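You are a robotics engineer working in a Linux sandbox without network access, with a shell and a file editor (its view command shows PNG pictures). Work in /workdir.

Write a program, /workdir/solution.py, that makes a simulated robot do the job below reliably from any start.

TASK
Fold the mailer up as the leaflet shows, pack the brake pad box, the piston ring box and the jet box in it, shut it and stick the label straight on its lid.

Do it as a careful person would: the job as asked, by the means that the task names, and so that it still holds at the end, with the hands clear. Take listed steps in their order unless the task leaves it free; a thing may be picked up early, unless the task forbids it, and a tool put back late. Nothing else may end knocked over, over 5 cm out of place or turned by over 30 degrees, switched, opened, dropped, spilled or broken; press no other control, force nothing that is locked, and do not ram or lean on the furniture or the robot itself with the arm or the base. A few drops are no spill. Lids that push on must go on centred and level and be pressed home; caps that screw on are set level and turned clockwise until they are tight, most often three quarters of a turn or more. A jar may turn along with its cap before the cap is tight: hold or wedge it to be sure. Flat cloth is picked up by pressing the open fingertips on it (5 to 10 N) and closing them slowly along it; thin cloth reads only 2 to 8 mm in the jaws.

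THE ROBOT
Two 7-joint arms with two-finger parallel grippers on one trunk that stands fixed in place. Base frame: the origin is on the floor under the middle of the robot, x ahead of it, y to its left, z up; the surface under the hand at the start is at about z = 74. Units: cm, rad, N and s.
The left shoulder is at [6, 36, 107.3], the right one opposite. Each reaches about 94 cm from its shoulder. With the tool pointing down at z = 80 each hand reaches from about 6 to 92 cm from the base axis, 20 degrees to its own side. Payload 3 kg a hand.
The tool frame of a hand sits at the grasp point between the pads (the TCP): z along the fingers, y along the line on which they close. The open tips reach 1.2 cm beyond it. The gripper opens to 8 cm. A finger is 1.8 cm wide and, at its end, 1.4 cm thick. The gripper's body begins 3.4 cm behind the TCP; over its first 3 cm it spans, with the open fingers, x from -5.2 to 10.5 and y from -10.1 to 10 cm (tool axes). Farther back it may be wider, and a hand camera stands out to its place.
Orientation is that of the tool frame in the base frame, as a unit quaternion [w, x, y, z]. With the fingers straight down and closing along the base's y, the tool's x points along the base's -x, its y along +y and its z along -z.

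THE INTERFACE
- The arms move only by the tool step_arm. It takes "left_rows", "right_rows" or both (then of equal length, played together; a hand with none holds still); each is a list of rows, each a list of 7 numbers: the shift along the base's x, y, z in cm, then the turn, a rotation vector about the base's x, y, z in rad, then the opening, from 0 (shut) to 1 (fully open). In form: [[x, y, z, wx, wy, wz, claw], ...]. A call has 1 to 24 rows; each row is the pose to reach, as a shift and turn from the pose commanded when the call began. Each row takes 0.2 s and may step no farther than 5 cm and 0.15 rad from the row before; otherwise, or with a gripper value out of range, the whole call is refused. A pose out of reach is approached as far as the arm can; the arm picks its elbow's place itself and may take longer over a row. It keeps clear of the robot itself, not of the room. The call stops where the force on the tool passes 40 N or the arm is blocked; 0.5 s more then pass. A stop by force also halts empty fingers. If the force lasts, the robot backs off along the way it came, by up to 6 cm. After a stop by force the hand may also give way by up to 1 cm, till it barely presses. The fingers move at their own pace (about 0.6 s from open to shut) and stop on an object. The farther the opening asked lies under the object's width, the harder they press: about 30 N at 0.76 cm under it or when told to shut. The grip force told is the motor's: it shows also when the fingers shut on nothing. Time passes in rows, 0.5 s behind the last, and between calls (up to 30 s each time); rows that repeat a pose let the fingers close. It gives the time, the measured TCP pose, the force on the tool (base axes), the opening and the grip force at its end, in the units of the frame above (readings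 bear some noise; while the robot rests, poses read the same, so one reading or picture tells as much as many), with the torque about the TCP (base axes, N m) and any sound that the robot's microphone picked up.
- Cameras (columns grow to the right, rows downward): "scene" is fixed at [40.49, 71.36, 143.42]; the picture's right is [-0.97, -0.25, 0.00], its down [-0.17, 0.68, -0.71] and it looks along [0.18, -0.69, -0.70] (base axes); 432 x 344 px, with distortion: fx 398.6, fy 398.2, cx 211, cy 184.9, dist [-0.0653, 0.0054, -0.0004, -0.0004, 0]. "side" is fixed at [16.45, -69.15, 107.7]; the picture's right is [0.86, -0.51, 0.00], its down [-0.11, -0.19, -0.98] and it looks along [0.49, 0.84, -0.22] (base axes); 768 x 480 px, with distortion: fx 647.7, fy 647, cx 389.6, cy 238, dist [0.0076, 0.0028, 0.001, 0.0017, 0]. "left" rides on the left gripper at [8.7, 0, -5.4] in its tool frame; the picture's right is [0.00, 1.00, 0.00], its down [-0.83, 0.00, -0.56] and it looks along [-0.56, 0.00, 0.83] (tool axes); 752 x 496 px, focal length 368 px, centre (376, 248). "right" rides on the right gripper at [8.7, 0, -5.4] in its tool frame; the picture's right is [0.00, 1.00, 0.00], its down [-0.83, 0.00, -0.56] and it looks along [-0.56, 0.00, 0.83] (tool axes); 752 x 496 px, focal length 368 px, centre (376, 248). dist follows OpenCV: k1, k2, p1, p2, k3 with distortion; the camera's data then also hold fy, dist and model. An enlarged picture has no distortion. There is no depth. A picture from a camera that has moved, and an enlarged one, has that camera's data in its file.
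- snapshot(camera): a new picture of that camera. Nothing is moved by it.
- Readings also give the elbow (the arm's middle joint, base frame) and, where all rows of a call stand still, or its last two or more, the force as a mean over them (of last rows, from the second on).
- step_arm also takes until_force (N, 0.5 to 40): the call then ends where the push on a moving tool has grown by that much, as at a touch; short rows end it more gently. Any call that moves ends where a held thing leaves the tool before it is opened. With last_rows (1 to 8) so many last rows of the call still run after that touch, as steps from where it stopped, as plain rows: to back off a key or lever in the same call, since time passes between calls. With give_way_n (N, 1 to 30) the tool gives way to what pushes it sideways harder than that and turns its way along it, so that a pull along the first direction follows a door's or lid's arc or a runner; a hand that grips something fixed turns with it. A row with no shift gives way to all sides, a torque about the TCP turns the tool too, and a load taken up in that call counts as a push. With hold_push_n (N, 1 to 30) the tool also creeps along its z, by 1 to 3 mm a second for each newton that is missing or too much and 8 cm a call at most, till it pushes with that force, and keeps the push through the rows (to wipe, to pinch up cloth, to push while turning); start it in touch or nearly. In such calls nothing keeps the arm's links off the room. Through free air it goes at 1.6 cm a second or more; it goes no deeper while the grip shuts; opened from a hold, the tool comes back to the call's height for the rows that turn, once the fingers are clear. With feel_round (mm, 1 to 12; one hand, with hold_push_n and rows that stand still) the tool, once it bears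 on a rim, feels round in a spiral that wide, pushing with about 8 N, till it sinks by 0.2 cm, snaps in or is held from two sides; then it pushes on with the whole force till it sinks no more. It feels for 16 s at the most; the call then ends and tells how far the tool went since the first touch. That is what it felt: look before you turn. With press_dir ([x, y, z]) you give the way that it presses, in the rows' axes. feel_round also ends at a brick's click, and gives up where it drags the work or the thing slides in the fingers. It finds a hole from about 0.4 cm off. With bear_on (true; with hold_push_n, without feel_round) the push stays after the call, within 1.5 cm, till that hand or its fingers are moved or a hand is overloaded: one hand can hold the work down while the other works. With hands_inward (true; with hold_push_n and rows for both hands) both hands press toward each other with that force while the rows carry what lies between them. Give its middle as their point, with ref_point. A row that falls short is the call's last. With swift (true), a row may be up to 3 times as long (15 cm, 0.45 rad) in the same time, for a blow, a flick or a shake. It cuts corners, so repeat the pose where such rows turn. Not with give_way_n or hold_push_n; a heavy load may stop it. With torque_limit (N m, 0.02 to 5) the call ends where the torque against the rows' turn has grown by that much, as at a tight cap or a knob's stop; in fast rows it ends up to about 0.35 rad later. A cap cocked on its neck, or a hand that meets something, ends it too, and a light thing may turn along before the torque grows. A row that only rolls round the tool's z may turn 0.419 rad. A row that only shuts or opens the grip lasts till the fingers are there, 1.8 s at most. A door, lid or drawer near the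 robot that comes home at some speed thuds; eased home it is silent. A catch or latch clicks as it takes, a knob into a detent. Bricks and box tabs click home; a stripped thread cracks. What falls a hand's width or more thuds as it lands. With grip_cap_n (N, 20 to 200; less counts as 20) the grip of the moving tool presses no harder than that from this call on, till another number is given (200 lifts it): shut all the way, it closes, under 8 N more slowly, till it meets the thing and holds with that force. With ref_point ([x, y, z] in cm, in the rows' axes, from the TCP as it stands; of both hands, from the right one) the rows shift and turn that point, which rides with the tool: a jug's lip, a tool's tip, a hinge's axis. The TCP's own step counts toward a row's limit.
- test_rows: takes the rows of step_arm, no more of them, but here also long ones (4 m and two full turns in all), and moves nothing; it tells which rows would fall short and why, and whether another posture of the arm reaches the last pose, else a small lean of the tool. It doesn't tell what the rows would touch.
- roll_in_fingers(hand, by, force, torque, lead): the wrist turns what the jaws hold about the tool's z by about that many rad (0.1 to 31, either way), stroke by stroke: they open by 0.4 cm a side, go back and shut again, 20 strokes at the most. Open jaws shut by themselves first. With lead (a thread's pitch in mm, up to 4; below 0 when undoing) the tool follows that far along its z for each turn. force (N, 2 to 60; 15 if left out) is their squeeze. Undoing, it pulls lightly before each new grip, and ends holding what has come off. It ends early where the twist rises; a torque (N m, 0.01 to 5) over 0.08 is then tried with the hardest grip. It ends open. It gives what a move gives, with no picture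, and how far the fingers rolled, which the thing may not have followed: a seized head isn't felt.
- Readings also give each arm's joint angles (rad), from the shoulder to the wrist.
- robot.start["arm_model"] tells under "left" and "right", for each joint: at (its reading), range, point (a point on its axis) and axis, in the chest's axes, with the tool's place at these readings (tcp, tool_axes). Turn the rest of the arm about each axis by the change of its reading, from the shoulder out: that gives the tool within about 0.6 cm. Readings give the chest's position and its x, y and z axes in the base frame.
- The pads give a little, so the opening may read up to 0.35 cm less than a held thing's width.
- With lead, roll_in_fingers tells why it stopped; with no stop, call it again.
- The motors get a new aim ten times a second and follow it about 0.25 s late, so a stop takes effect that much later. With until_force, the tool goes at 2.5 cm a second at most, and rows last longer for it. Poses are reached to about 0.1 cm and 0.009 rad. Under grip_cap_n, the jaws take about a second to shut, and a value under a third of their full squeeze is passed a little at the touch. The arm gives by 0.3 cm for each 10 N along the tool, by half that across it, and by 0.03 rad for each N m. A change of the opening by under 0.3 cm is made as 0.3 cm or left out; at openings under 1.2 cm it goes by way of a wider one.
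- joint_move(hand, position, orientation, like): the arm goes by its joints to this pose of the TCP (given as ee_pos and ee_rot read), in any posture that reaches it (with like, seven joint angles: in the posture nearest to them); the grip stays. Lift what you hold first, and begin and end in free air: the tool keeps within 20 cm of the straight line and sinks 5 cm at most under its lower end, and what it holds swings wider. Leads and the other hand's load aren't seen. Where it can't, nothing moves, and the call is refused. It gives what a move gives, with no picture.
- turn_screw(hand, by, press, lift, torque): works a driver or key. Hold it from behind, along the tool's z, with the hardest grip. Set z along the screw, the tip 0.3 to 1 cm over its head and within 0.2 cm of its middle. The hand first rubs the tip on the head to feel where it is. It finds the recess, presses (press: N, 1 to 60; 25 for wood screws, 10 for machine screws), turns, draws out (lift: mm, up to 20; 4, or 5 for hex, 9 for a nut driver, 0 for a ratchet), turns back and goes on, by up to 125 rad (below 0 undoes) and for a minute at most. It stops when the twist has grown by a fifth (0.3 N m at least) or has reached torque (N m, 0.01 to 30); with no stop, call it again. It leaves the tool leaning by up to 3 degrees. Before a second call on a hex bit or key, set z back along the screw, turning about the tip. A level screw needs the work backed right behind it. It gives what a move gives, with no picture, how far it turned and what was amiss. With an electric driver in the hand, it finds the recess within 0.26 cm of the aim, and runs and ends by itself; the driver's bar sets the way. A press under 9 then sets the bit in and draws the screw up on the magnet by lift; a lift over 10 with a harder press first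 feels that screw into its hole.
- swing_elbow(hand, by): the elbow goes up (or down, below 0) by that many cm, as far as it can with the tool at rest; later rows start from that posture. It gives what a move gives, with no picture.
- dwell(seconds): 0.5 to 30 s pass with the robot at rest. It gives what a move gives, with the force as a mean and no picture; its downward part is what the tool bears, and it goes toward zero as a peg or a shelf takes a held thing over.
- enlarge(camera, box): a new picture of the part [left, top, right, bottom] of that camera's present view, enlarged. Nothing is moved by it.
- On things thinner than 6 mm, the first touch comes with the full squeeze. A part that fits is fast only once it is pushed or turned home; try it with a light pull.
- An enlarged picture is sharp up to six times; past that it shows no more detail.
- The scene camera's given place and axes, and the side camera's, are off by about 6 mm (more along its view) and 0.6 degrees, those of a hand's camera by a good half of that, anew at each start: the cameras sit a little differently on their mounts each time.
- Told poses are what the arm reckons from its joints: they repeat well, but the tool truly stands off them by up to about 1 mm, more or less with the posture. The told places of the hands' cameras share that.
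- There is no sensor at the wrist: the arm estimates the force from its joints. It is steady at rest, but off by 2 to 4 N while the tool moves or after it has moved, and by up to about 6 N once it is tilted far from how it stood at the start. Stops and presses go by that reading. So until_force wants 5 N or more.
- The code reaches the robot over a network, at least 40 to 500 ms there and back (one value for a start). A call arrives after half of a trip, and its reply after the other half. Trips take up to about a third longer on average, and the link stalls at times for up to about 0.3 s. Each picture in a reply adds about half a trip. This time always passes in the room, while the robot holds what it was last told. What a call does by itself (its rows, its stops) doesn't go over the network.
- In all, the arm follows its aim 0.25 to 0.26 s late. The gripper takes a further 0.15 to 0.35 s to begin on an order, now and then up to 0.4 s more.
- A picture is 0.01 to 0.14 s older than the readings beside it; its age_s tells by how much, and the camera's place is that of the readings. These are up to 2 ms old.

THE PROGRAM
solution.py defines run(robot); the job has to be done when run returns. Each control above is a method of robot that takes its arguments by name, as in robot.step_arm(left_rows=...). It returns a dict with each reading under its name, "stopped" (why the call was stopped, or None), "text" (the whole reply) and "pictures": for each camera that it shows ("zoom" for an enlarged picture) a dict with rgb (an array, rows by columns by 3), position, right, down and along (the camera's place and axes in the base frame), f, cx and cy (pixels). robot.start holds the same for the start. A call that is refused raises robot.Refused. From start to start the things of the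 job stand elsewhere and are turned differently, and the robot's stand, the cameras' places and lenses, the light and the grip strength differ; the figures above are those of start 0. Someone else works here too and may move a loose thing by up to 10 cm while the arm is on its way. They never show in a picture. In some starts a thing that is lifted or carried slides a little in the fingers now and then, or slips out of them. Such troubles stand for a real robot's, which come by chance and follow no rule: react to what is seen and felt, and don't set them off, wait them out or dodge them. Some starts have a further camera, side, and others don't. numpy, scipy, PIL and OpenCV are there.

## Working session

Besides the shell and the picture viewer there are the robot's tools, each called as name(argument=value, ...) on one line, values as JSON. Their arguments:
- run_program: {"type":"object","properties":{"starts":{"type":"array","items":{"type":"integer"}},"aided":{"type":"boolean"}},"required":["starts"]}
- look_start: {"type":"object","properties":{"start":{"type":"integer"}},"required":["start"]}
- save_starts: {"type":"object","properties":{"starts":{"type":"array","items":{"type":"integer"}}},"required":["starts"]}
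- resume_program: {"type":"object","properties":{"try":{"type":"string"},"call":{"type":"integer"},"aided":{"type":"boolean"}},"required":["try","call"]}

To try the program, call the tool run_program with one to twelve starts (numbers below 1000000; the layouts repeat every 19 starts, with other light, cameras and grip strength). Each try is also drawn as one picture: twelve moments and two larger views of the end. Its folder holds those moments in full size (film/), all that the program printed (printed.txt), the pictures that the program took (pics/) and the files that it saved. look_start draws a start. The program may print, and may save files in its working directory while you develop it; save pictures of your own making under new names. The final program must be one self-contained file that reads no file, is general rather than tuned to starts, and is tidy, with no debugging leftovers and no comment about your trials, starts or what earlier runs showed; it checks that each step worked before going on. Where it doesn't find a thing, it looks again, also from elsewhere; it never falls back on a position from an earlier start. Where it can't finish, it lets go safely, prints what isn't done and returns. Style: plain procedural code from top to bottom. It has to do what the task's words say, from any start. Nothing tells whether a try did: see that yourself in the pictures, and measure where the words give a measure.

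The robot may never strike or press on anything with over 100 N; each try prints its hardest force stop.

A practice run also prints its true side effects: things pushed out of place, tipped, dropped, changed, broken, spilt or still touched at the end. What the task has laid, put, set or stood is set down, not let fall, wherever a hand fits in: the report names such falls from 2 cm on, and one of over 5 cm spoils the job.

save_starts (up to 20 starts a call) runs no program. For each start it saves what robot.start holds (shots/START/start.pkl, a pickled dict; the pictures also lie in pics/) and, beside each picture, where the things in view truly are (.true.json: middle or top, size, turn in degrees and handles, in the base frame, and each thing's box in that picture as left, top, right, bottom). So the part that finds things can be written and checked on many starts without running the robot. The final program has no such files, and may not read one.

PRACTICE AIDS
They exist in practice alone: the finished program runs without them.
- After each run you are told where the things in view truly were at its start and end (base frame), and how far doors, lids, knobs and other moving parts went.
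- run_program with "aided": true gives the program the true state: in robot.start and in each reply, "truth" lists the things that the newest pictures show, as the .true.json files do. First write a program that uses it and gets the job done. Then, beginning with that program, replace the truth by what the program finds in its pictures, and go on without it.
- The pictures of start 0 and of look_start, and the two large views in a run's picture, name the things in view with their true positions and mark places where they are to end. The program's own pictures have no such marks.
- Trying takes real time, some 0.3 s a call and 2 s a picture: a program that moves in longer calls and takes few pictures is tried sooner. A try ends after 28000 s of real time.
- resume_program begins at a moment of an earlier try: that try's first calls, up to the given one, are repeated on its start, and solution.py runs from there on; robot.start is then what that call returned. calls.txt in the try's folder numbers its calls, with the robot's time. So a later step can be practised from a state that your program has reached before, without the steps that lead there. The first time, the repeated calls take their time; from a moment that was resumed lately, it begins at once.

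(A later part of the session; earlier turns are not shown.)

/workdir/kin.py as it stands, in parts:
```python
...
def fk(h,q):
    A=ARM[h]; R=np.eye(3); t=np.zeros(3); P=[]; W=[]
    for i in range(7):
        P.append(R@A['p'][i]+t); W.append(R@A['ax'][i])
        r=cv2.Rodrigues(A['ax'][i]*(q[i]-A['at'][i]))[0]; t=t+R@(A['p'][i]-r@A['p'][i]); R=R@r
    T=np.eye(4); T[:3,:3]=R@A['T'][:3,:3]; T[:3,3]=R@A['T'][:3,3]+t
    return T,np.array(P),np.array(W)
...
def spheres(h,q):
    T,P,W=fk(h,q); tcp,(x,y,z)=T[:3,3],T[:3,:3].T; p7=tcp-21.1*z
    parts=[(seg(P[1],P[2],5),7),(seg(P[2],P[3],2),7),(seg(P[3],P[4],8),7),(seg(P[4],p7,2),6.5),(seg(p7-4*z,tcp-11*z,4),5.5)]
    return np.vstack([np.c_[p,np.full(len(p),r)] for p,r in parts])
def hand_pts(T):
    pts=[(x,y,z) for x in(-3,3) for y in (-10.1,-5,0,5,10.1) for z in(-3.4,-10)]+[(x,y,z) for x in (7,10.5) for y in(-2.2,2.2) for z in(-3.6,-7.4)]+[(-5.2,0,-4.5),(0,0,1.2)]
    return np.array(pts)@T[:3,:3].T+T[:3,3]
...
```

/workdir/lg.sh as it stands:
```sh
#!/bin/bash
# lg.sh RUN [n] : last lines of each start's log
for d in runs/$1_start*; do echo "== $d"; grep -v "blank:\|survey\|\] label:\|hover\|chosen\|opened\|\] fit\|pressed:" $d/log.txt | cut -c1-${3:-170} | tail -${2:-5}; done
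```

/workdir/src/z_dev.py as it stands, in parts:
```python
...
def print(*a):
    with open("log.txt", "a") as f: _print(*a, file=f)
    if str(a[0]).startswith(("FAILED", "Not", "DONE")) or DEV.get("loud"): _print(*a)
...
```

run_program(starts=[3,9,12,16], aided=true)

```text
start 3: the program ran to its end; ended at 112 s after 69 calls; force stops 0; side effects: parcel front is still touched; parcel right inner is still touched; picture: runs/059_start3/film.png
truly, at the start (base frame, cm): mailer middle [48.6, -11.9, 74.1], turned -72.0 degrees; brake pad box middle [54.6, 18.9, 74.9], turned -107.0 degrees; mailer inside top [49.0, -11.7, 74.3], turned -72.0 degrees; piston ring box middle [74.1, 15.2, 74.8], turned 80.0 degrees; jet box middle [64.2, 17.4, 74.8], turned 9.0 degrees; label middle [60.6, -40.9, 81.5], turned -61.0 degrees; mailer right outer wall middle [52.8, -24.6, 74.1], turned to 0.0 degrees (shut 90.0, open 0.0); mailer right wall top middle [54.1, -28.3, 74.2], turned to -0.0 degrees (shut 90.0, open 0.0); mailer right front ear middle [43.4, -26.5, 74.1], turned to -0.0 degrees (shut 90.0, open 0.0); mailer right inner wall middle [55.3, -31.9, 74.1], turned to -0.0 degrees (shut 90.0, open 0.0); mailer left inner wall middle [42.0, 8.2, 74.1], turned to 0.0 degrees (shut 90.0, open 0.0); mailer right back ear middle [61.6, -20.5, 74.2], turned to 0.0 degrees (shut 90.0, open 0.0); mailer left wall top middle [43.2, 4.5, 74.1], turned to 0.0 degrees (shut 90.0, open 0.0); label feeder middle [64.2, -38.9, 77.7], turned -61.0 degrees; mailer front wall middle [39.4, -14.9, 74.1], turned to 0.0 degrees (shut 90.0, open 0.0); mailer left back ear middle [53.8, 2.8, 74.2], turned to 0.0 degrees (shut 90.0, open 0.0)
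truly, at the end (base frame, cm): mailer middle [44.7, -5.2, 74.2], turned -90.0 degrees; brake pad box middle [54.7, 18.9, 74.9], turned -107.0 degrees; mailer inside top [45.1, -5.2, 74.3], turned -90.0 degrees; piston ring box middle [74.1, 15.2, 74.8], turned 80.0 degrees; jet box middle [64.2, 17.4, 74.8], turned 9.0 degrees; label middle [60.6, -40.9, 81.5], turned -61.0 degrees; mailer right inner wall middle [44.9, -26.3, 74.1], turned to 0.3 degrees (shut 90.0, open 0.0); mailer right wall top middle [44.8, -22.5, 74.1], turned to -0.2 degrees (shut 90.0, open 0.0); mailer front wall middle [37.4, -5.3, 77.5], turned to 70.4 degrees (shut 90.0, open 0.0); mailer right outer wall middle [44.8, -18.6, 74.1], turned to -0.0 degrees (shut 90.0, open 0.0); mailer right back ear middle [52.4, -17.4, 77.2], turned to 0.6 degrees (shut 90.0, open 0.0); mailer right front ear middle [37.5, -17.5, 77.4], turned to -0.8 degrees (shut 90.0, open 0.0); mailer left front ear middle [37.3, 7.0, 77.4], turned to -0.0 degrees (shut 90.0, open 0.0); mailer left outer wall middle [44.6, 8.2, 74.2], turned to 0.0 degrees (shut 90.0, open 0.0); mailer right lid wing middle [56.5, -16.5, 86.0], turned to 1.3 degrees (shut 90.0, open 0.0); mailer back wall middle [52.4, -5.2, 77.4], turned to 64.2 degrees (shut 90.0, open 0.0)
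truly, parts that move: mailer right outer wall turns from 90 (shut) to 0 (open) degrees: 0 at the start, -0.1 to 3 on the way, -0 at the end; mailer right wall top turns from 90 (shut) to 0 (open) degrees: -0 at the start, -0.2 to -0 on the way, -0.2 at the end; mailer right front ear turns from 90 (shut) to 0 (open) degrees: -0 at the start, -0.8 to 0.3 on the way, -0.8 at the end; mailer right inner wall turns from 90 (shut) to 0 (open) degrees: -0 at the start, -0 to 0.3 on the way, 0.3 at the end; mailer left inner wall turns from 90 (shut) to 0 (open) degrees: 0 at the start, 0 to 0 on the way, -0 at the end; mailer right back ear turns from 90 (shut) to 0 (open) degrees: 0 at the start, 0 to 2.8 on the way, 0.6 at the end; mailer left wall top turns from 90 (shut) to 0 (open) degrees: 0 at the start, 0 to 0 on the way, -0 at the end; mailer front wall turns from 90 (shut) to 0 (open) degrees: 0 at the start, -31.9 to 88.4 on the way, 70.4 at the end
FAILED in fold_front_ears a hand could not go its way [901, 790, 545]

start 9: the program ran to its end; ended at 224 s after 92 calls; force stops 0; side effects: parcel left inner is still touched; picture: runs/059_start9/film.png
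truly, at the start (base frame, cm): mailer middle [36.4, 14.7, 74.1], turned -100.0 degrees; brake pad box middle [54.9, 31.3, 74.9], turned -80.0 degrees; mailer inside top [36.8, 14.7, 74.3], turned -100.0 degrees; piston ring box middle [70.5, 35.0, 74.8], turned 149.0 degrees; jet box middle [69.9, 25.4, 74.8], turned 162.0 degrees; label middle [53.0, -18.5, 81.5], turned -111.0 degrees; label feeder middle [56.7, -20.0, 77.7], turned -111.0 degrees; mailer left inner wall middle [40.1, 35.5, 74.1], turned to 0.0 degrees (shut 90.0, open 0.0); mailer leaflet middle [82.4, 7.5, 88.5], turned -91.0 degrees; mailer left wall top middle [39.4, 31.8, 74.1], turned to 0.0 degrees (shut 90.0, open 0.0); mailer right lid wing middle [53.4, 0.2, 74.1], turned to 0.0 degrees (shut 90.0, open 0.0); mailer left outer wall middle [38.8, 27.9, 74.1], turned to 0.0 degrees (shut 90.0, open 0.0); mailer left back ear middle [48.0, 25.1, 74.1], turned to 0.0 degrees (shut 90.0, open 0.0); mailer tuck flap middle [64.4, 9.8, 74.1], turned to -0.0 degrees (shut 90.0, open 0.0); mailer right back ear middle [43.7, 1.0, 74.1], turned to 0.0 degrees (shut 90.0, open 0.0); mailer left front ear middle [29.1, 28.5, 74.1], turned to -0.0 degrees (shut 90.0, open 0.0)
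truly, at the end (base frame, cm): mailer middle [42.6, 14.8, 74.2], turned -87.0 degrees; brake pad box middle [54.9, 31.3, 74.9], turned -80.0 degrees; mailer inside top [43.0, 14.8, 74.3], turned -87.0 degrees; piston ring box middle [70.5, 35.0, 74.8], turned 149.0 degrees; jet box middle [69.9, 25.4, 74.8], turned 162.0 degrees; label middle [53.0, -18.5, 81.5], turned -111.0 degrees; mailer left inner wall middle [41.4, 35.8, 74.1], turned to 0.4 degrees (shut 90.0, open 0.0); mailer left wall top middle [41.6, 32.0, 74.1], turned to -0.3 degrees (shut 90.0, open 0.0); mailer left outer wall middle [41.9, 28.1, 74.2], turned to -0.0 degrees (shut 90.0, open 0.0); mailer left back ear middle [49.5, 27.4, 77.3], turned to 0.4 degrees (shut 90.0, open 0.0); mailer right front ear middle [35.9, 2.3, 77.5], turned to -23.1 degrees (shut 90.0, open 0.0); mailer left front ear middle [38.4, 23.4, 77.7], turned to 102.9 degrees (shut 90.0, open 0.0); mailer right outer wall middle [43.4, 1.4, 74.2], turned to 0.0 degrees (shut 90.0, open 0.0); mailer right wall top middle [43.6, -2.5, 74.2], turned to -0.2 degrees (shut 90.0, open 0.0); mailer right inner wall middle [43.9, -6.3, 74.2], turned to 0.2 degrees (shut 90.0, open 0.0); mailer front wall middle [36.3, 14.4, 77.7], turned to 86.2 degrees (shut 90.0, open 0.0)
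truly, parts that move: mailer left inner wall turns from 90 (shut) to 0 (open) degrees: 0 at the start, 0 to 0.4 on the way, 0.4 at the end; mailer left wall top turns from 90 (shut) to 0 (open) degrees: 0 at the start, -0.3 to 0.1 on the way, -0.3 at the end; mailer right lid wing turns from 90 (shut) to 0 (open) degrees: 0 at the start, 0 to 0.2 on the way, 0.2 at the end; mailer left outer wall turns from 90 (shut) to 0 (open) degrees: 0 at the start, 0 to 0.1 on the way, -0 at the end; mailer left back ear turns from 90 (shut) to 0 (open) degrees: 0 at the start, 0 to 1.4 on the way, 0.4 at the end; mailer tuck flap turns from 90 (shut) to 0 (open) degrees: -0 at the start, -0 to 0.1 on the way, 0.1 at the end; mailer right back ear turns from 90 (shut) to 0 (open) degrees: 0 at the start, 0 to 0.1 on the way, 0.1 at the end; mailer left front ear turns from 90 (shut) to 0 (open) degrees: -0 at the start, -43.5 to 172 on the way, 102.9 at the end
FAILED in fold_front_ears a hand could not go its way [905, 818, 545]

start 12: the program ran to its end; ended at 388 s after 153 calls; force stops 1, the hardest at 40 N; side effects: parcel left back ear is still touched; parcel right side is still touched; picture: runs/059_start12/film.png
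truly, at the start (base frame, cm): mailer middle [48.9, -6.3, 74.1], turned -84.0 degrees; brake pad box middle [52.3, 29.1, 74.9], turned 95.0 degrees; mailer inside top [49.3, -6.2, 74.3], turned -84.0 degrees; piston ring box middle [69.8, 26.4, 74.8], turned 37.0 degrees; jet box middle [60.2, 16.7, 74.8], turned -85.0 degrees; label middle [60.5, -26.0, 81.5], turned -115.0 degrees; mailer right outer wall middle [50.3, -19.6, 74.1], turned to 0.0 degrees (shut 90.0, open 0.0); mailer right wall top middle [50.7, -23.5, 74.1], turned to 0.0 degrees (shut 90.0, open 0.0); mailer right back ear middle [59.7, -17.4, 74.1], turned to 0.0 degrees (shut 90.0, open 0.0); mailer left inner wall middle [46.6, 14.7, 74.2], turned to -0.0 degrees (shut 90.0, open 0.0); mailer left lid wing middle [66.8, 7.1, 74.2], turned to 0.0 degrees (shut 90.0, open 0.0); mailer left back ear middle [57.1, 7.0, 74.1], turned to 0.0 degrees (shut 90.0, open 0.0); label feeder middle [64.2, -27.7, 77.7], turned -115.0 degrees; mailer right front ear middle [40.7, -19.5, 74.1], turned to -0.0 degrees (shut 90.0, open 0.0); mailer right inner wall middle [51.2, -27.3, 74.1], turned to 0.0 degrees (shut 90.0, open 0.0); mailer back wall middle [58.5, -5.2, 74.1], turned to -0.0 degrees (shut 90.0, open 0.0)
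truly, at the end (base frame, cm): mailer middle [38.9, -1.2, 74.2], turned -91.0 degrees; brake pad box middle [52.3, 29.1, 74.9], turned 95.0 degrees; mailer inside top [39.3, -1.2, 74.3], turned -91.0 degrees; piston ring box middle [69.8, 26.4, 74.8], turned 37.0 degrees; jet box middle [60.2, 16.7, 74.8], turned -85.0 degrees; label middle [55.2, -24.7, 74.1], turned -114.0 degrees; mailer right wall top middle [38.5, -18.4, 74.2], turned to 0.2 degrees (shut 90.0, open 0.0); mailer left back ear middle [44.2, 9.0, 78.4], turned to 74.0 degrees (shut 90.0, open 0.0); mailer right outer wall middle [38.6, -14.6, 74.1], turned to -0.0 degrees (shut 90.0, open 0.0); mailer right inner wall middle [38.4, -22.3, 74.2], turned to 0.2 degrees (shut 90.0, open 0.0); mailer left outer wall middle [39.2, 12.2, 74.2], turned to -0.0 degrees (shut 90.0, open 0.0); mailer left wall top middle [39.3, 16.1, 74.2], turned to 0.3 degrees (shut 90.0, open 0.0); mailer right front ear middle [35.1, -9.9, 77.7], turned to 103.0 degrees (shut 90.0, open 0.0); mailer right back ear middle [43.7, -10.4, 78.4], turned to 96.6 degrees (shut 90.0, open 0.0); mailer left front ear middle [35.5, 7.9, 77.7], turned to 100.8 degrees (shut 90.0, open 0.0); mailer left inner wall middle [39.4, 19.9, 74.2], turned to 0.6 degrees (shut 90.0, open 0.0)
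truly, parts that move: mailer right outer wall turns from 90 (shut) to 0 (open) degrees: 0 at the start, -2.3 to 3.3 on the way, -0 at the end; mailer right wall top turns from 90 (shut) to 0 (open) degrees: 0 at the start, -0.4 to 0.3 on the way, 0.2 at the end; mailer right back ear turns from 90 (shut) to 0 (open) degrees: 0 at the start, 0 to 172 on the way, 96.6 at the end; mailer left inner wall turns from 90 (shut) to 0 (open) degrees: -0 at the start, -0.3 to 0.6 on the way, 0.6 at the end; mailer left lid wing turns from 90 (shut) to 0 (open) degrees: 0 at the start, 0 to 0.3 on the way, 0.2 at the end; mailer left back ear turns from 90 (shut) to 0 (open) degrees: 0 at the start, 0 to 89.1 on the way, 74 at the end; mailer right front ear turns from 90 (shut) to 0 (open) degrees: -0 at the start, -49.4 to 172 on the way, 103 at the end; mailer right inner wall turns from 90 (shut) to 0 (open) degrees: 0 at the start, 0 to 0.4 on the way, 0.2 at the end
FAILED in fold_back_ears the fingers missed a back ear [918, 876, 657]

start 16: the program ran to its end; ended at 135 s after 68 calls; force stops 0; side effects: parcel right inner is still touched; picture: runs/059_start16/film.png
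truly, at the start (base frame, cm): mailer middle [40.5, -6.9, 74.1], turned -99.0 degrees; brake pad box middle [57.3, 16.9, 74.9], turned 71.0 degrees; mailer inside top [40.9, -7.0, 74.3], turned -99.0 degrees; piston ring box middle [68.6, 14.4, 74.8], turned 147.0 degrees; jet box middle [60.0, 8.4, 74.8], turned -85.0 degrees; label middle [56.4, -37.9, 81.5], turned -70.0 degrees; mailer right back ear middle [48.1, -20.5, 74.1], turned to 0.0 degrees (shut 90.0, open 0.0); label feeder middle [60.2, -36.5, 77.7], turned -70.0 degrees; mailer right inner wall middle [37.3, -27.8, 74.1], turned to 0.0 degrees (shut 90.0, open 0.0); mailer right wall top middle [37.9, -24.0, 74.1], turned to 0.0 degrees (shut 90.0, open 0.0); mailer right outer wall middle [38.5, -20.2, 74.1], turned to 0.0 degrees (shut 90.0, open 0.0); mailer right lid wing middle [57.8, -21.1, 74.1], turned to 0.0 degrees (shut 90.0, open 0.0); mailer back wall middle [50.1, -8.4, 74.1], turned to -0.0 degrees (shut 90.0, open 0.0); mailer right front ear middle [29.2, -17.6, 74.1], turned to -0.0 degrees (shut 90.0, open 0.0); mailer lid middle [59.5, -9.8, 74.1], turned to -0.0 degrees (shut 90.0, open 0.0); mailer left inner wall middle [43.7, 13.9, 74.1], turned to 0.0 degrees (shut 90.0, open 0.0)
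truly, at the end (base frame, cm): mailer middle [35.0, -3.0, 74.2], turned -87.0 degrees; brake pad box middle [57.3, 16.9, 74.9], turned 71.0 degrees; mailer inside top [35.4, -3.0, 74.3], turned -87.0 degrees; piston ring box middle [68.6, 14.4, 74.8], turned 147.0 degrees; jet box middle [60.0, 8.5, 74.8], turned -86.0 degrees; label middle [56.4, -37.9, 81.5], turned -70.0 degrees; mailer right inner wall middle [36.0, -24.1, 74.1], turned to 0.2 degrees (shut 90.0, open 0.0); mailer right wall top middle [35.9, -20.2, 74.1], turned to -0.1 degrees (shut 90.0, open 0.0); mailer right outer wall middle [35.7, -16.4, 74.1], turned to -0.0 degrees (shut 90.0, open 0.0); mailer right front ear middle [27.0, -15.6, 76.5], turned to -0.0 degrees (shut 90.0, open 0.0); mailer right back ear middle [43.3, -14.9, 77.2], turned to 0.2 degrees (shut 90.0, open 0.0); mailer left front ear middle [25.9, 8.9, 76.6], turned to 1.3 degrees (shut 90.0, open 0.0); mailer front wall middle [26.4, -3.4, 76.6], turned to 43.7 degrees (shut 90.0, open 0.0); mailer right lid wing middle [47.4, -13.8, 86.0], turned to 0.2 degrees (shut 90.0, open 0.0); mailer back wall middle [42.8, -2.6, 77.4], turned to 63.9 degrees (shut 90.0, open 0.0); mailer left lid wing middle [46.3, 8.9, 86.0], turned to 1.2 degrees (shut 90.0, open 0.0)
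truly, parts that move: mailer right back ear turns from 90 (shut) to 0 (open) degrees: 0 at the start, 0 to 0.2 on the way, 0.2 at the end; mailer right inner wall turns from 90 (shut) to 0 (open) degrees: 0 at the start, 0 to 0.2 on the way, 0.2 at the end; mailer right wall top turns from 90 (shut) to 0 (open) degrees: 0 at the start, -0.1 to 0 on the way, -0.1 at the end; mailer right outer wall turns from 90 (shut) to 0 (open) degrees: 0 at the start, -0.1 to 0.2 on the way, -0 at the end; mailer right lid wing turns from 90 (shut) to 0 (open) degrees: 0 at the start, 0 to 0.2 on the way, 0.2 at the end; mailer back wall turns from 90 (shut) to 0 (open) degrees: -0 at the start, -0.1 to 131.8 on the way, 63.9 at the end; mailer right front ear turns from 90 (shut) to 0 (open) degrees: -0 at the start, -0 to -0 on the way, -0 at the end; mailer lid turns from 90 (shut) to 0 (open) degrees: -0 at the start, -0 to 3.1 on the way, 0.5 at the end
FAILED in fold_front_ears a hand could not go its way [901, 789, 545]
```

```bash
cd /workdir && ./lg.sh 059 14 230
```

```text
== runs/059_start12
[50] flipped: B=132 F=-33 M=[ 10.9   0.2   4.7   0.  133. ]  | L[ 1 -2  6] 0.30 R[ 2 -4  9] 0.00
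[62] down:  M=[-0.  -0.   0.2 -0.2  0. ]  | L[ 0 -1 -1] 7.99 R[-1  0 -3] 7.99 share=1.0 aside=8.5
[73] set: B=64 F=92 Lfe=-27 Rfe=-27 M=[ 0.4  0.   0.2 -1.2  0. ]  | L[1 1 0] 0.00 R[-4 -2 20] 6.99
  #84 stopped in row 1 (right hand): the force on the tool passed its limit  stops so far: 1, the hardest at 40 N 
[85] pinch a front ear: Lfe=172 Rfe=-27 M=[-0.1  0.1  0.2 -0.2  0. ]  | L[0 0 0] 0.81 R[0 0 1] 7.02
[90] ear set: F=87 Lfe=101 Rfe=-27 M=[-0.   0.1  0.2 -0.2  0. ]  | L[ 1 -1 -1] 4.86 R[-1  0  2] 6.99
[108] pinch a front ear: F=89 Lfe=101 Rfe=172 M=[ 0.1  0.1  0.2 -0.2  0. ]  | L[ 0  0 28] 6.97 R[ 3  0 -2] 0.76
[119] ear set: F=87 Lfe=101 Rfe=103 M=[-0.3  0.2  0.2  1.   0. ]  | L[ 0  4 28] 6.99 R[-2 -1 -1] 4.83
[130] pinch a back ear: B=88 Rbe=172 Rfe=103 Rw=-4 M=[-0.3  0.2  0.2  1.   0. ]  | L[ 0  3 29] 6.99 R[ 4 -4  4] 0.51
[133] released: Lfe=101 Rbe=97 M=[-0.3  0.2  0.2  1.   0. ]  | L[ 0  4 28] 6.99 R[ 1 -5  4] 5.56
  #145 stopped in row 5 (left hand): the held thing left the tool; the comman stops so far: 1, the hardest at 40 N 
[152] pinch a back ear: Lbe=74 Lfe=101 Rbe=97 Rfe=103 M=[ 0.9 -3.6  0.2 -1.   0. ]  | L[ 3  0 -1] 0.00 R[-1 -1  0] 7.05
FAILED in fold_back_ears the fingers missed a back ear [918, 876, 657]
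[153] failed: Lbe=74 Lfe=101 Rbe=97 Rfe=103 M=[ 0.9 -3.6  0.2 -1.   0. ]  | L[ 3  0 -1] 0.00 R[-1 -1  0] 7.05
== runs/059_start16
[39] pinch the front wall: F=68 M=[ 0.1 -0.1  0.2  0.9  0. ]  | L[ 2 -2 13] 7.96 R[2 2 0] 0.32
[50] flipped: B=132 F=-33 M=[ 11.1  -0.4   4.8  -0.1 132. ]  | L[2 1 8] 0.00 R[ 5  2 12] 0.28
[62] down:  M=[2.2 0.3 0.1 6.7 0. ]  | L[ 1  0 -1] 8.00 R[ 1  1 -1] 8.00 share=0.27 aside=4.0
  #67  left hand out of reach, approached as far as the arm can: row 7 (row 7: the arm would meet the other arm; short by 0.7 cm and 0.035 rad)
FAILED in fold_front_ears a hand could not go its way [901, 789, 545]
[68] failed: B=64 F=44 M=[2.2 0.3 0.2 6.7 0. ]  | L[-1 -1  0] 0.00 R[-2  4 25] 6.96
== runs/059_start3
[39] pinch the front wall: F=68 M=[ 0.1  0.2  0.2 -1.   1. ]  | L[ 1 -3  0] 0.32 R[ 1 -2 14] 8.00
[50] flipped: B=132 F=-32 M=[ 10.8   0.4   4.7   0.  132. ]  | L[ 1 -1  6] 0.29 R[ 2 -1  9] 0.00
[62] down:  M=[-0.   0.   0.   0.5  0. ]  | L[ 0 -1  1] 8.00 R[-1  0  0] 8.00 share=0.93 aside=6.5
  #68  left hand out of reach, approached as far as the arm can: row 9 (row 9: the arm would meet the other arm; short by 0.4 cm and 0.0 rad)
FAILED in fold_front_ears a hand could not go its way [901, 790, 545]
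[69] failed: B=64 F=70 M=[-0.   0.   0.1 -0.5  0. ]  | L[-1  0  1] 0.00 R[-7 -2 22] 7.04
== runs/059_start9
[33] pinch the front wall: F=68 M=[0.5 0.  0.  1.1 0. ]  | L[ 0  0 16] 7.98 R[ 3 -1  4] 0.29
[44] flipped: B=133 F=-35 M=[ 11.   -0.1   4.5   0.1 134. ]  | L[ 0  2 10] 0.00 R[ 4 -3 10] 0.29
[56] down:  M=[ 0.1  0.   0.  -0.1  0. ]  | L[1 0 0] 7.98 R[-1 -1  0] 7.98 share=0.88 aside=0.0
[67] set: B=65 F=91 Lfe=-23 Rfe=-23 M=[ 0.5  0.   0.1 -1.1  0. ]  | L[0 0 0] 0.00 R[-1 -4 20] 6.99
[79] pinch a front ear: F=89 Lfe=172 Rfe=-23 M=[ 0.2  0.   0.1 -0.1  0. ]  | L[ 2 -1  0] 0.78 R[-1 -3 21] 6.99
[84] ear set: F=86 Lfe=103 Rfe=-23 M=[ 0.1  0.1  0.1 -0.1  0. ]  | L[-1  0 -1] 4.83 R[ 0 -3 20] 6.99
  #91  right hand out of reach, approached as far as the arm can: row 5 (row 5: the arm would meet the other arm; short by 0.2 cm and 0.052 rad)
FAILED in fold_front_ears a hand could not go its way [905, 818, 545]
[92] failed: F=86 Lfe=103 Rfe=-23 M=[ 0.1  0.1  0.1 -0.1  0. ]  | L[-5 -2 29] 7.03 R[0 0 1] 5.00
```

```bash
cd /workdir && python3 - <<'E'
import numpy as np
np.set_printoptions(precision=2,suppress=True,linewidth=200)
for l in open('runs/059_start12/joints.txt'):
    w=l.split(); n=int(w[0]); v=np.array(w[2:],float)
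    if 64<=n<=86 or 133<=n<=152: print(n,w[1][:10],'L',v[7:10],'R',v[21:24], v[14:21] if n in(66,83,84,140) else '')
E
python3 - <<'E'
import cv2,glob
f=sorted(glob.glob('/workdir/runs/059_start12/film/*')); print(len(f),f[:14])
E
```

```text
64 press_down L [ 38.1   21.96 101.03] R [ 40.01 -17.3   76.47] 
65 pin_side_w L [ 38.12  21.97 101.02] R [ 40.02 -17.3   75.53] 
66 press_down L [ 38.08  21.97 101.04] R [ 40.05 -17.29  75.5 ] [ 0.5   0.36  0.    2.7  -0.    0.07 -1.02]
67 set_front_ L [25.79  4.11 77.26] R [ 40.05 -17.29  75.5 ] 
68 set_front_ L [37.23  3.54 79.04] R [ 40.12 -17.23  75.51] 
69 set_front_ L [37.92  3.48 78.32] R [ 40.15 -17.24  75.51] 
71 set_front_ L [30.77  3.9  80.24] R [ 40.15 -17.24  75.51] 
72 leave L [30.8   3.85 86.19] R [ 40.15 -17.24  75.51] 
74 fold_front L [33.67 16.18 78.52] R [ 40.15 -17.24  75.51] 
75 fold_front L [34.51 16.17 78.47] R [ 40.15 -17.24  75.51] 
76 fold_front L [38.3  11.3  78.55] R [ 40.15 -17.24  75.51] 
77 fold_front L [36.77  8.97 78.57] R [ 40.16 -17.24  75.51] 
79 fold_front L [38.31 12.58 78.46] R [ 40.16 -17.24  75.51] 
80 fold_front L [38.26 12.6  83.99] R [ 40.16 -17.24  75.51] 
81 fold_front L [32.95 16.41 78.55] R [ 40.16 -17.24  75.51] 
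82 fold_front L [35.69 12.46 78.52] R [ 40.16 -17.24  75.51] 
83 fold_front L [34.54  9.37 78.54] R [ 40.16 -17.24  75.51] [ 0.49  0.37  0.01  2.7  -0.    0.07 -1.01]
84 pinch L [34.53  9.38 78.54] R [ 40.17 -17.28  75.53] [ 0.5   0.36  0.    2.7  -0.    0.07 -1.01]
134 fold_back_ L [38.84 21.97 75.48] R [ 40.34 -20.85  91.92] 
135 fold_back_ L [38.84 21.97 75.48] R [ 39.03 -21.62  92.  ] 
136 pin_side_w L [38.84 21.97 75.48] R [ 38.76 -17.1   78.52] 
137 press_down L [38.84 21.97 75.48] R [ 38.71 -17.15  76.39] 
138 pin_side_w L [38.84 21.97 75.52] R [ 38.7  -17.22  75.54] 
139 press_down L [38.82 21.97 75.52] R [ 38.72 -17.21  75.49] 
140 leave L [38.82 21.99 89.51] R [ 38.72 -17.21  75.49] [-0.38  0.5   0.65  2.62 -1.22  0.32 -0.16]
141 fold_back_ L [42.73 24.53 90.76] R [ 38.72 -17.21  75.49] 
142 fold_back_ L [44.31 19.7  79.29] R [ 38.72 -17.21  75.49] 
143 fold_back_ L [44.33 17.59 76.29] R [ 38.72 -17.21  75.49] 
144 fold_back_ L [40.24 15.76 76.93] R [ 38.75 -17.31  75.49] 
145 fold_back_ L [39.38 13.4  77.41] R [ 38.87 -17.28  75.52] 
146 fold_back_ L [39.23 11.3  77.67] R [ 38.84 -17.28  75.51] 
148 fold_back_ L [44.59 19.03 77.64] R [ 38.84 -17.27  75.51] 
149 fold_back_ L [44.18 10.92 77.64] R [ 38.83 -17.28  75.51] 
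150 fold_back_ L [44.05 10.92 77.63] R [ 38.84 -17.28  75.51] 
151 pinch L [43.94 10.98 77.62] R [ 38.84 -17.28  75.51] 
12 ['/workdir/runs/059_start12/film/00_0s.png', '/workdir/runs/059_start12/film/01_20s.png', '/workdir/runs/059_start12/film/02_37s.png', '/workdir/runs/059_start12/film/03_55s.png', '/workdir/runs/059_start12/film/04_70s.png', '/workdir/runs/059_start12/film/05_108s.png', '/workdir/runs/059_start12/film/06_164s.png', '/workdir/runs/059_start12/film/07_201s.png', '/workdir/runs/059_start12/film/08_241s.png', '/workdir/runs/059_start12/film/09_286s.png', '/workdir/runs/059_start12/film/10_340s.png', '/workdir/runs/059_start12/film/11_388s.png']
```

View /workdir/runs/059_start12/film.png

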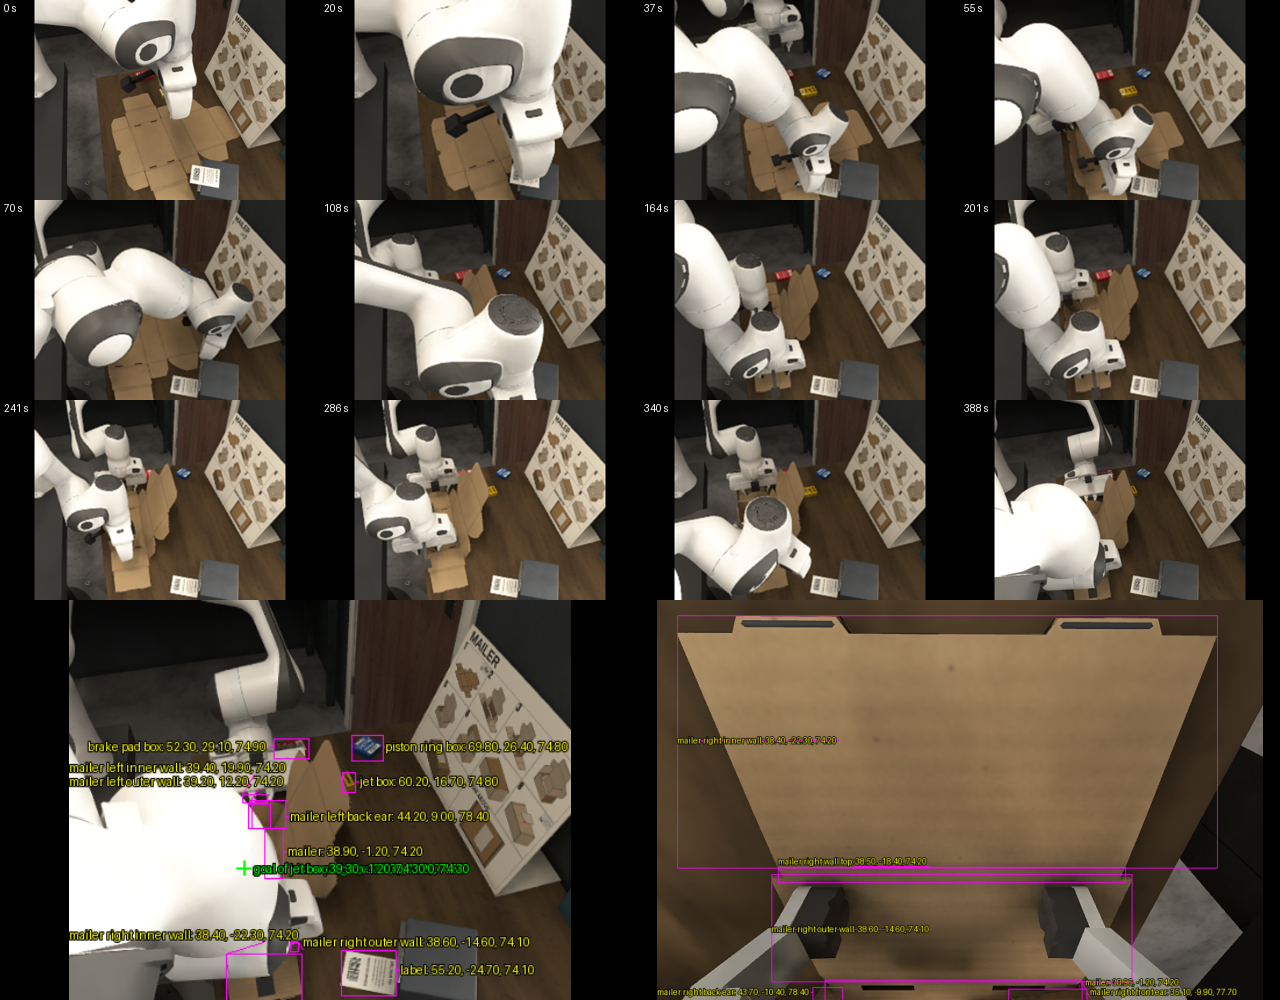

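```bash
cd /workdir && cat > conf.py <<'E'
import sys
from kin import *
np.set_printoptions(precision=2,suppress=True,linewidth=200)
NM=['up']*5+['elb']*2+['fore']*8+['wr']*2+['fl']*4
def show(d,n=None):
    rows=[l.split() for l in open(f'runs/{d}/joints.txt')]
    w=rows[-1] if n is None else [r for r in rows if int(r[0])==n][0]
    v=np.array(w[2:],float); q={1:v[:7],-1:v[14:21]}
    S={h:np.vstack([spheres(h,q[h]),np.c_[hand_pts(fk(h,q[h])[0]),np.zeros(30)]]) for h in q}; N=NM+['hand']*30
    D=np.linalg.norm(S[1][:,None,:3]-S[-1][None,:,:3],axis=2)-S[1][:,None,3]-S[-1][None,:,3]
    i,j=np.unravel_index(D.argmin(),D.shape)
    print(d,w[0],w[1],'gap %.1f'%D.min(),'L',N[i],np.round(S[1][i,:3]),'R',N[j],np.round(S[-1][j,:3]))
    for h in q: P=fk(h,q[h])[1]; print('   ','LR'[h<0],q[h],'tcp',np.round(fk(h,q[h])[0][:3,3]),'elbow',np.round(P[3]),'wrist',np.round(P[4]))
for a in sys.argv[1:]:
    d,*n=a.split(':'); show(d,int(n[0]) if n else None)
E
python3 conf.py 059_start3 059_start16 059_start9 059_start12:68 059_start12:69 059_start9:62
```

```text
059_start3 68 set_front_wall gap 6.5 L hand [ 38. -14.  90.] R fore [ 37. -26.  96.]
    L [-1.21 -0.63  2.25  2.32  0.94  0.6   0.3 ] tcp [35. -4. 80.] elbow [  4.  12. 130.] wrist [ 27.  -2. 101.]
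    R [ 0.34  0.39 -0.04  2.63  0.12  0.12 -1.4 ] tcp [ 46. -25.  75.] elbow [ 25. -30. 133.] wrist [ 37. -26.  96.]
059_start16 67 set_front_wall gap 5.6 L hand [ 20.  -3. 106.] R fore [ 17. -15. 104.]
    L [ 0.64 -0.46  0.41  2.83  0.27  0.75  0.09] tcp [25.  7. 96.] elbow [ -2.  38. 139.] wrist [ 19.  13. 116.]
    R [-1.03 -0.91  2.04  2.81  1.79  0.78 -2.14] tcp [ 32. -23.  75.] elbow [ -2.  -9. 124.] wrist [ 24. -18.  96.]
059_start9 91 fold_front_ear gap 6.7 L fore [ 25.  17. 112.] R wr [ 36.   1. 109.]
    L [-1.67 -0.89  2.06  2.62  1.58  0.75 -2.5 ] tcp [42. 34. 75.] elbow [ 16.  10. 124.] wrist [37. 27. 96.]
    R [ 1.86  0.24 -0.94  2.47  0.38  0.56  2.07] tcp [36.  1. 88.] elbow [  9. -22. 137.] wrist [ 29.  -4. 108.]
059_start12 68 set_front_wall gap 5.3 L hand [40. -7. 89.] R fl [ 40. -17.  91.]
    L [-1.54 -0.45  2.47  2.48  0.78  0.41  0.18] tcp [37.  4. 79.] elbow [ 10.  16. 133.] wrist [ 29.   6. 100.]
    R [ 0.5   0.37  0.01  2.7   0.    0.07 -1.01] tcp [ 40. -17.  75.] elbow [ 23. -27. 134.] wrist [ 32. -22.  96.]
059_start12 69 set_front_wall gap 5.3 L hand [40. -7. 88.] R fl [ 40. -17.  86.]
    L [-1.59 -0.48  2.51  2.46  0.8   0.4   0.16] tcp [38.  4. 78.] elbow [ 11.  16. 132.] wrist [29.  5. 99.]
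    R [ 0.49  0.37  0.01  2.7   0.    0.07 -1.01] tcp [ 40. -17.  75.] elbow [ 23. -27. 134.] wrist [ 32. -22.  96.]
059_start9 62 set_front_wall gap 5.3 L hand [43.  6. 89.] R fl [44. -5. 91.]
    L [-1.08 -0.95  1.9   2.59  1.47  0.89 -0.34] tcp [39. 16. 79.] elbow [  0.   8. 123.] wrist [ 31.  12. 100.]
    R [ 0.3   0.54  0.3   2.35 -0.5   0.31 -0.57] tcp [44. -5. 76.] elbow [ 27. -27. 130.] wrist [ 40. -12.  96.]
```

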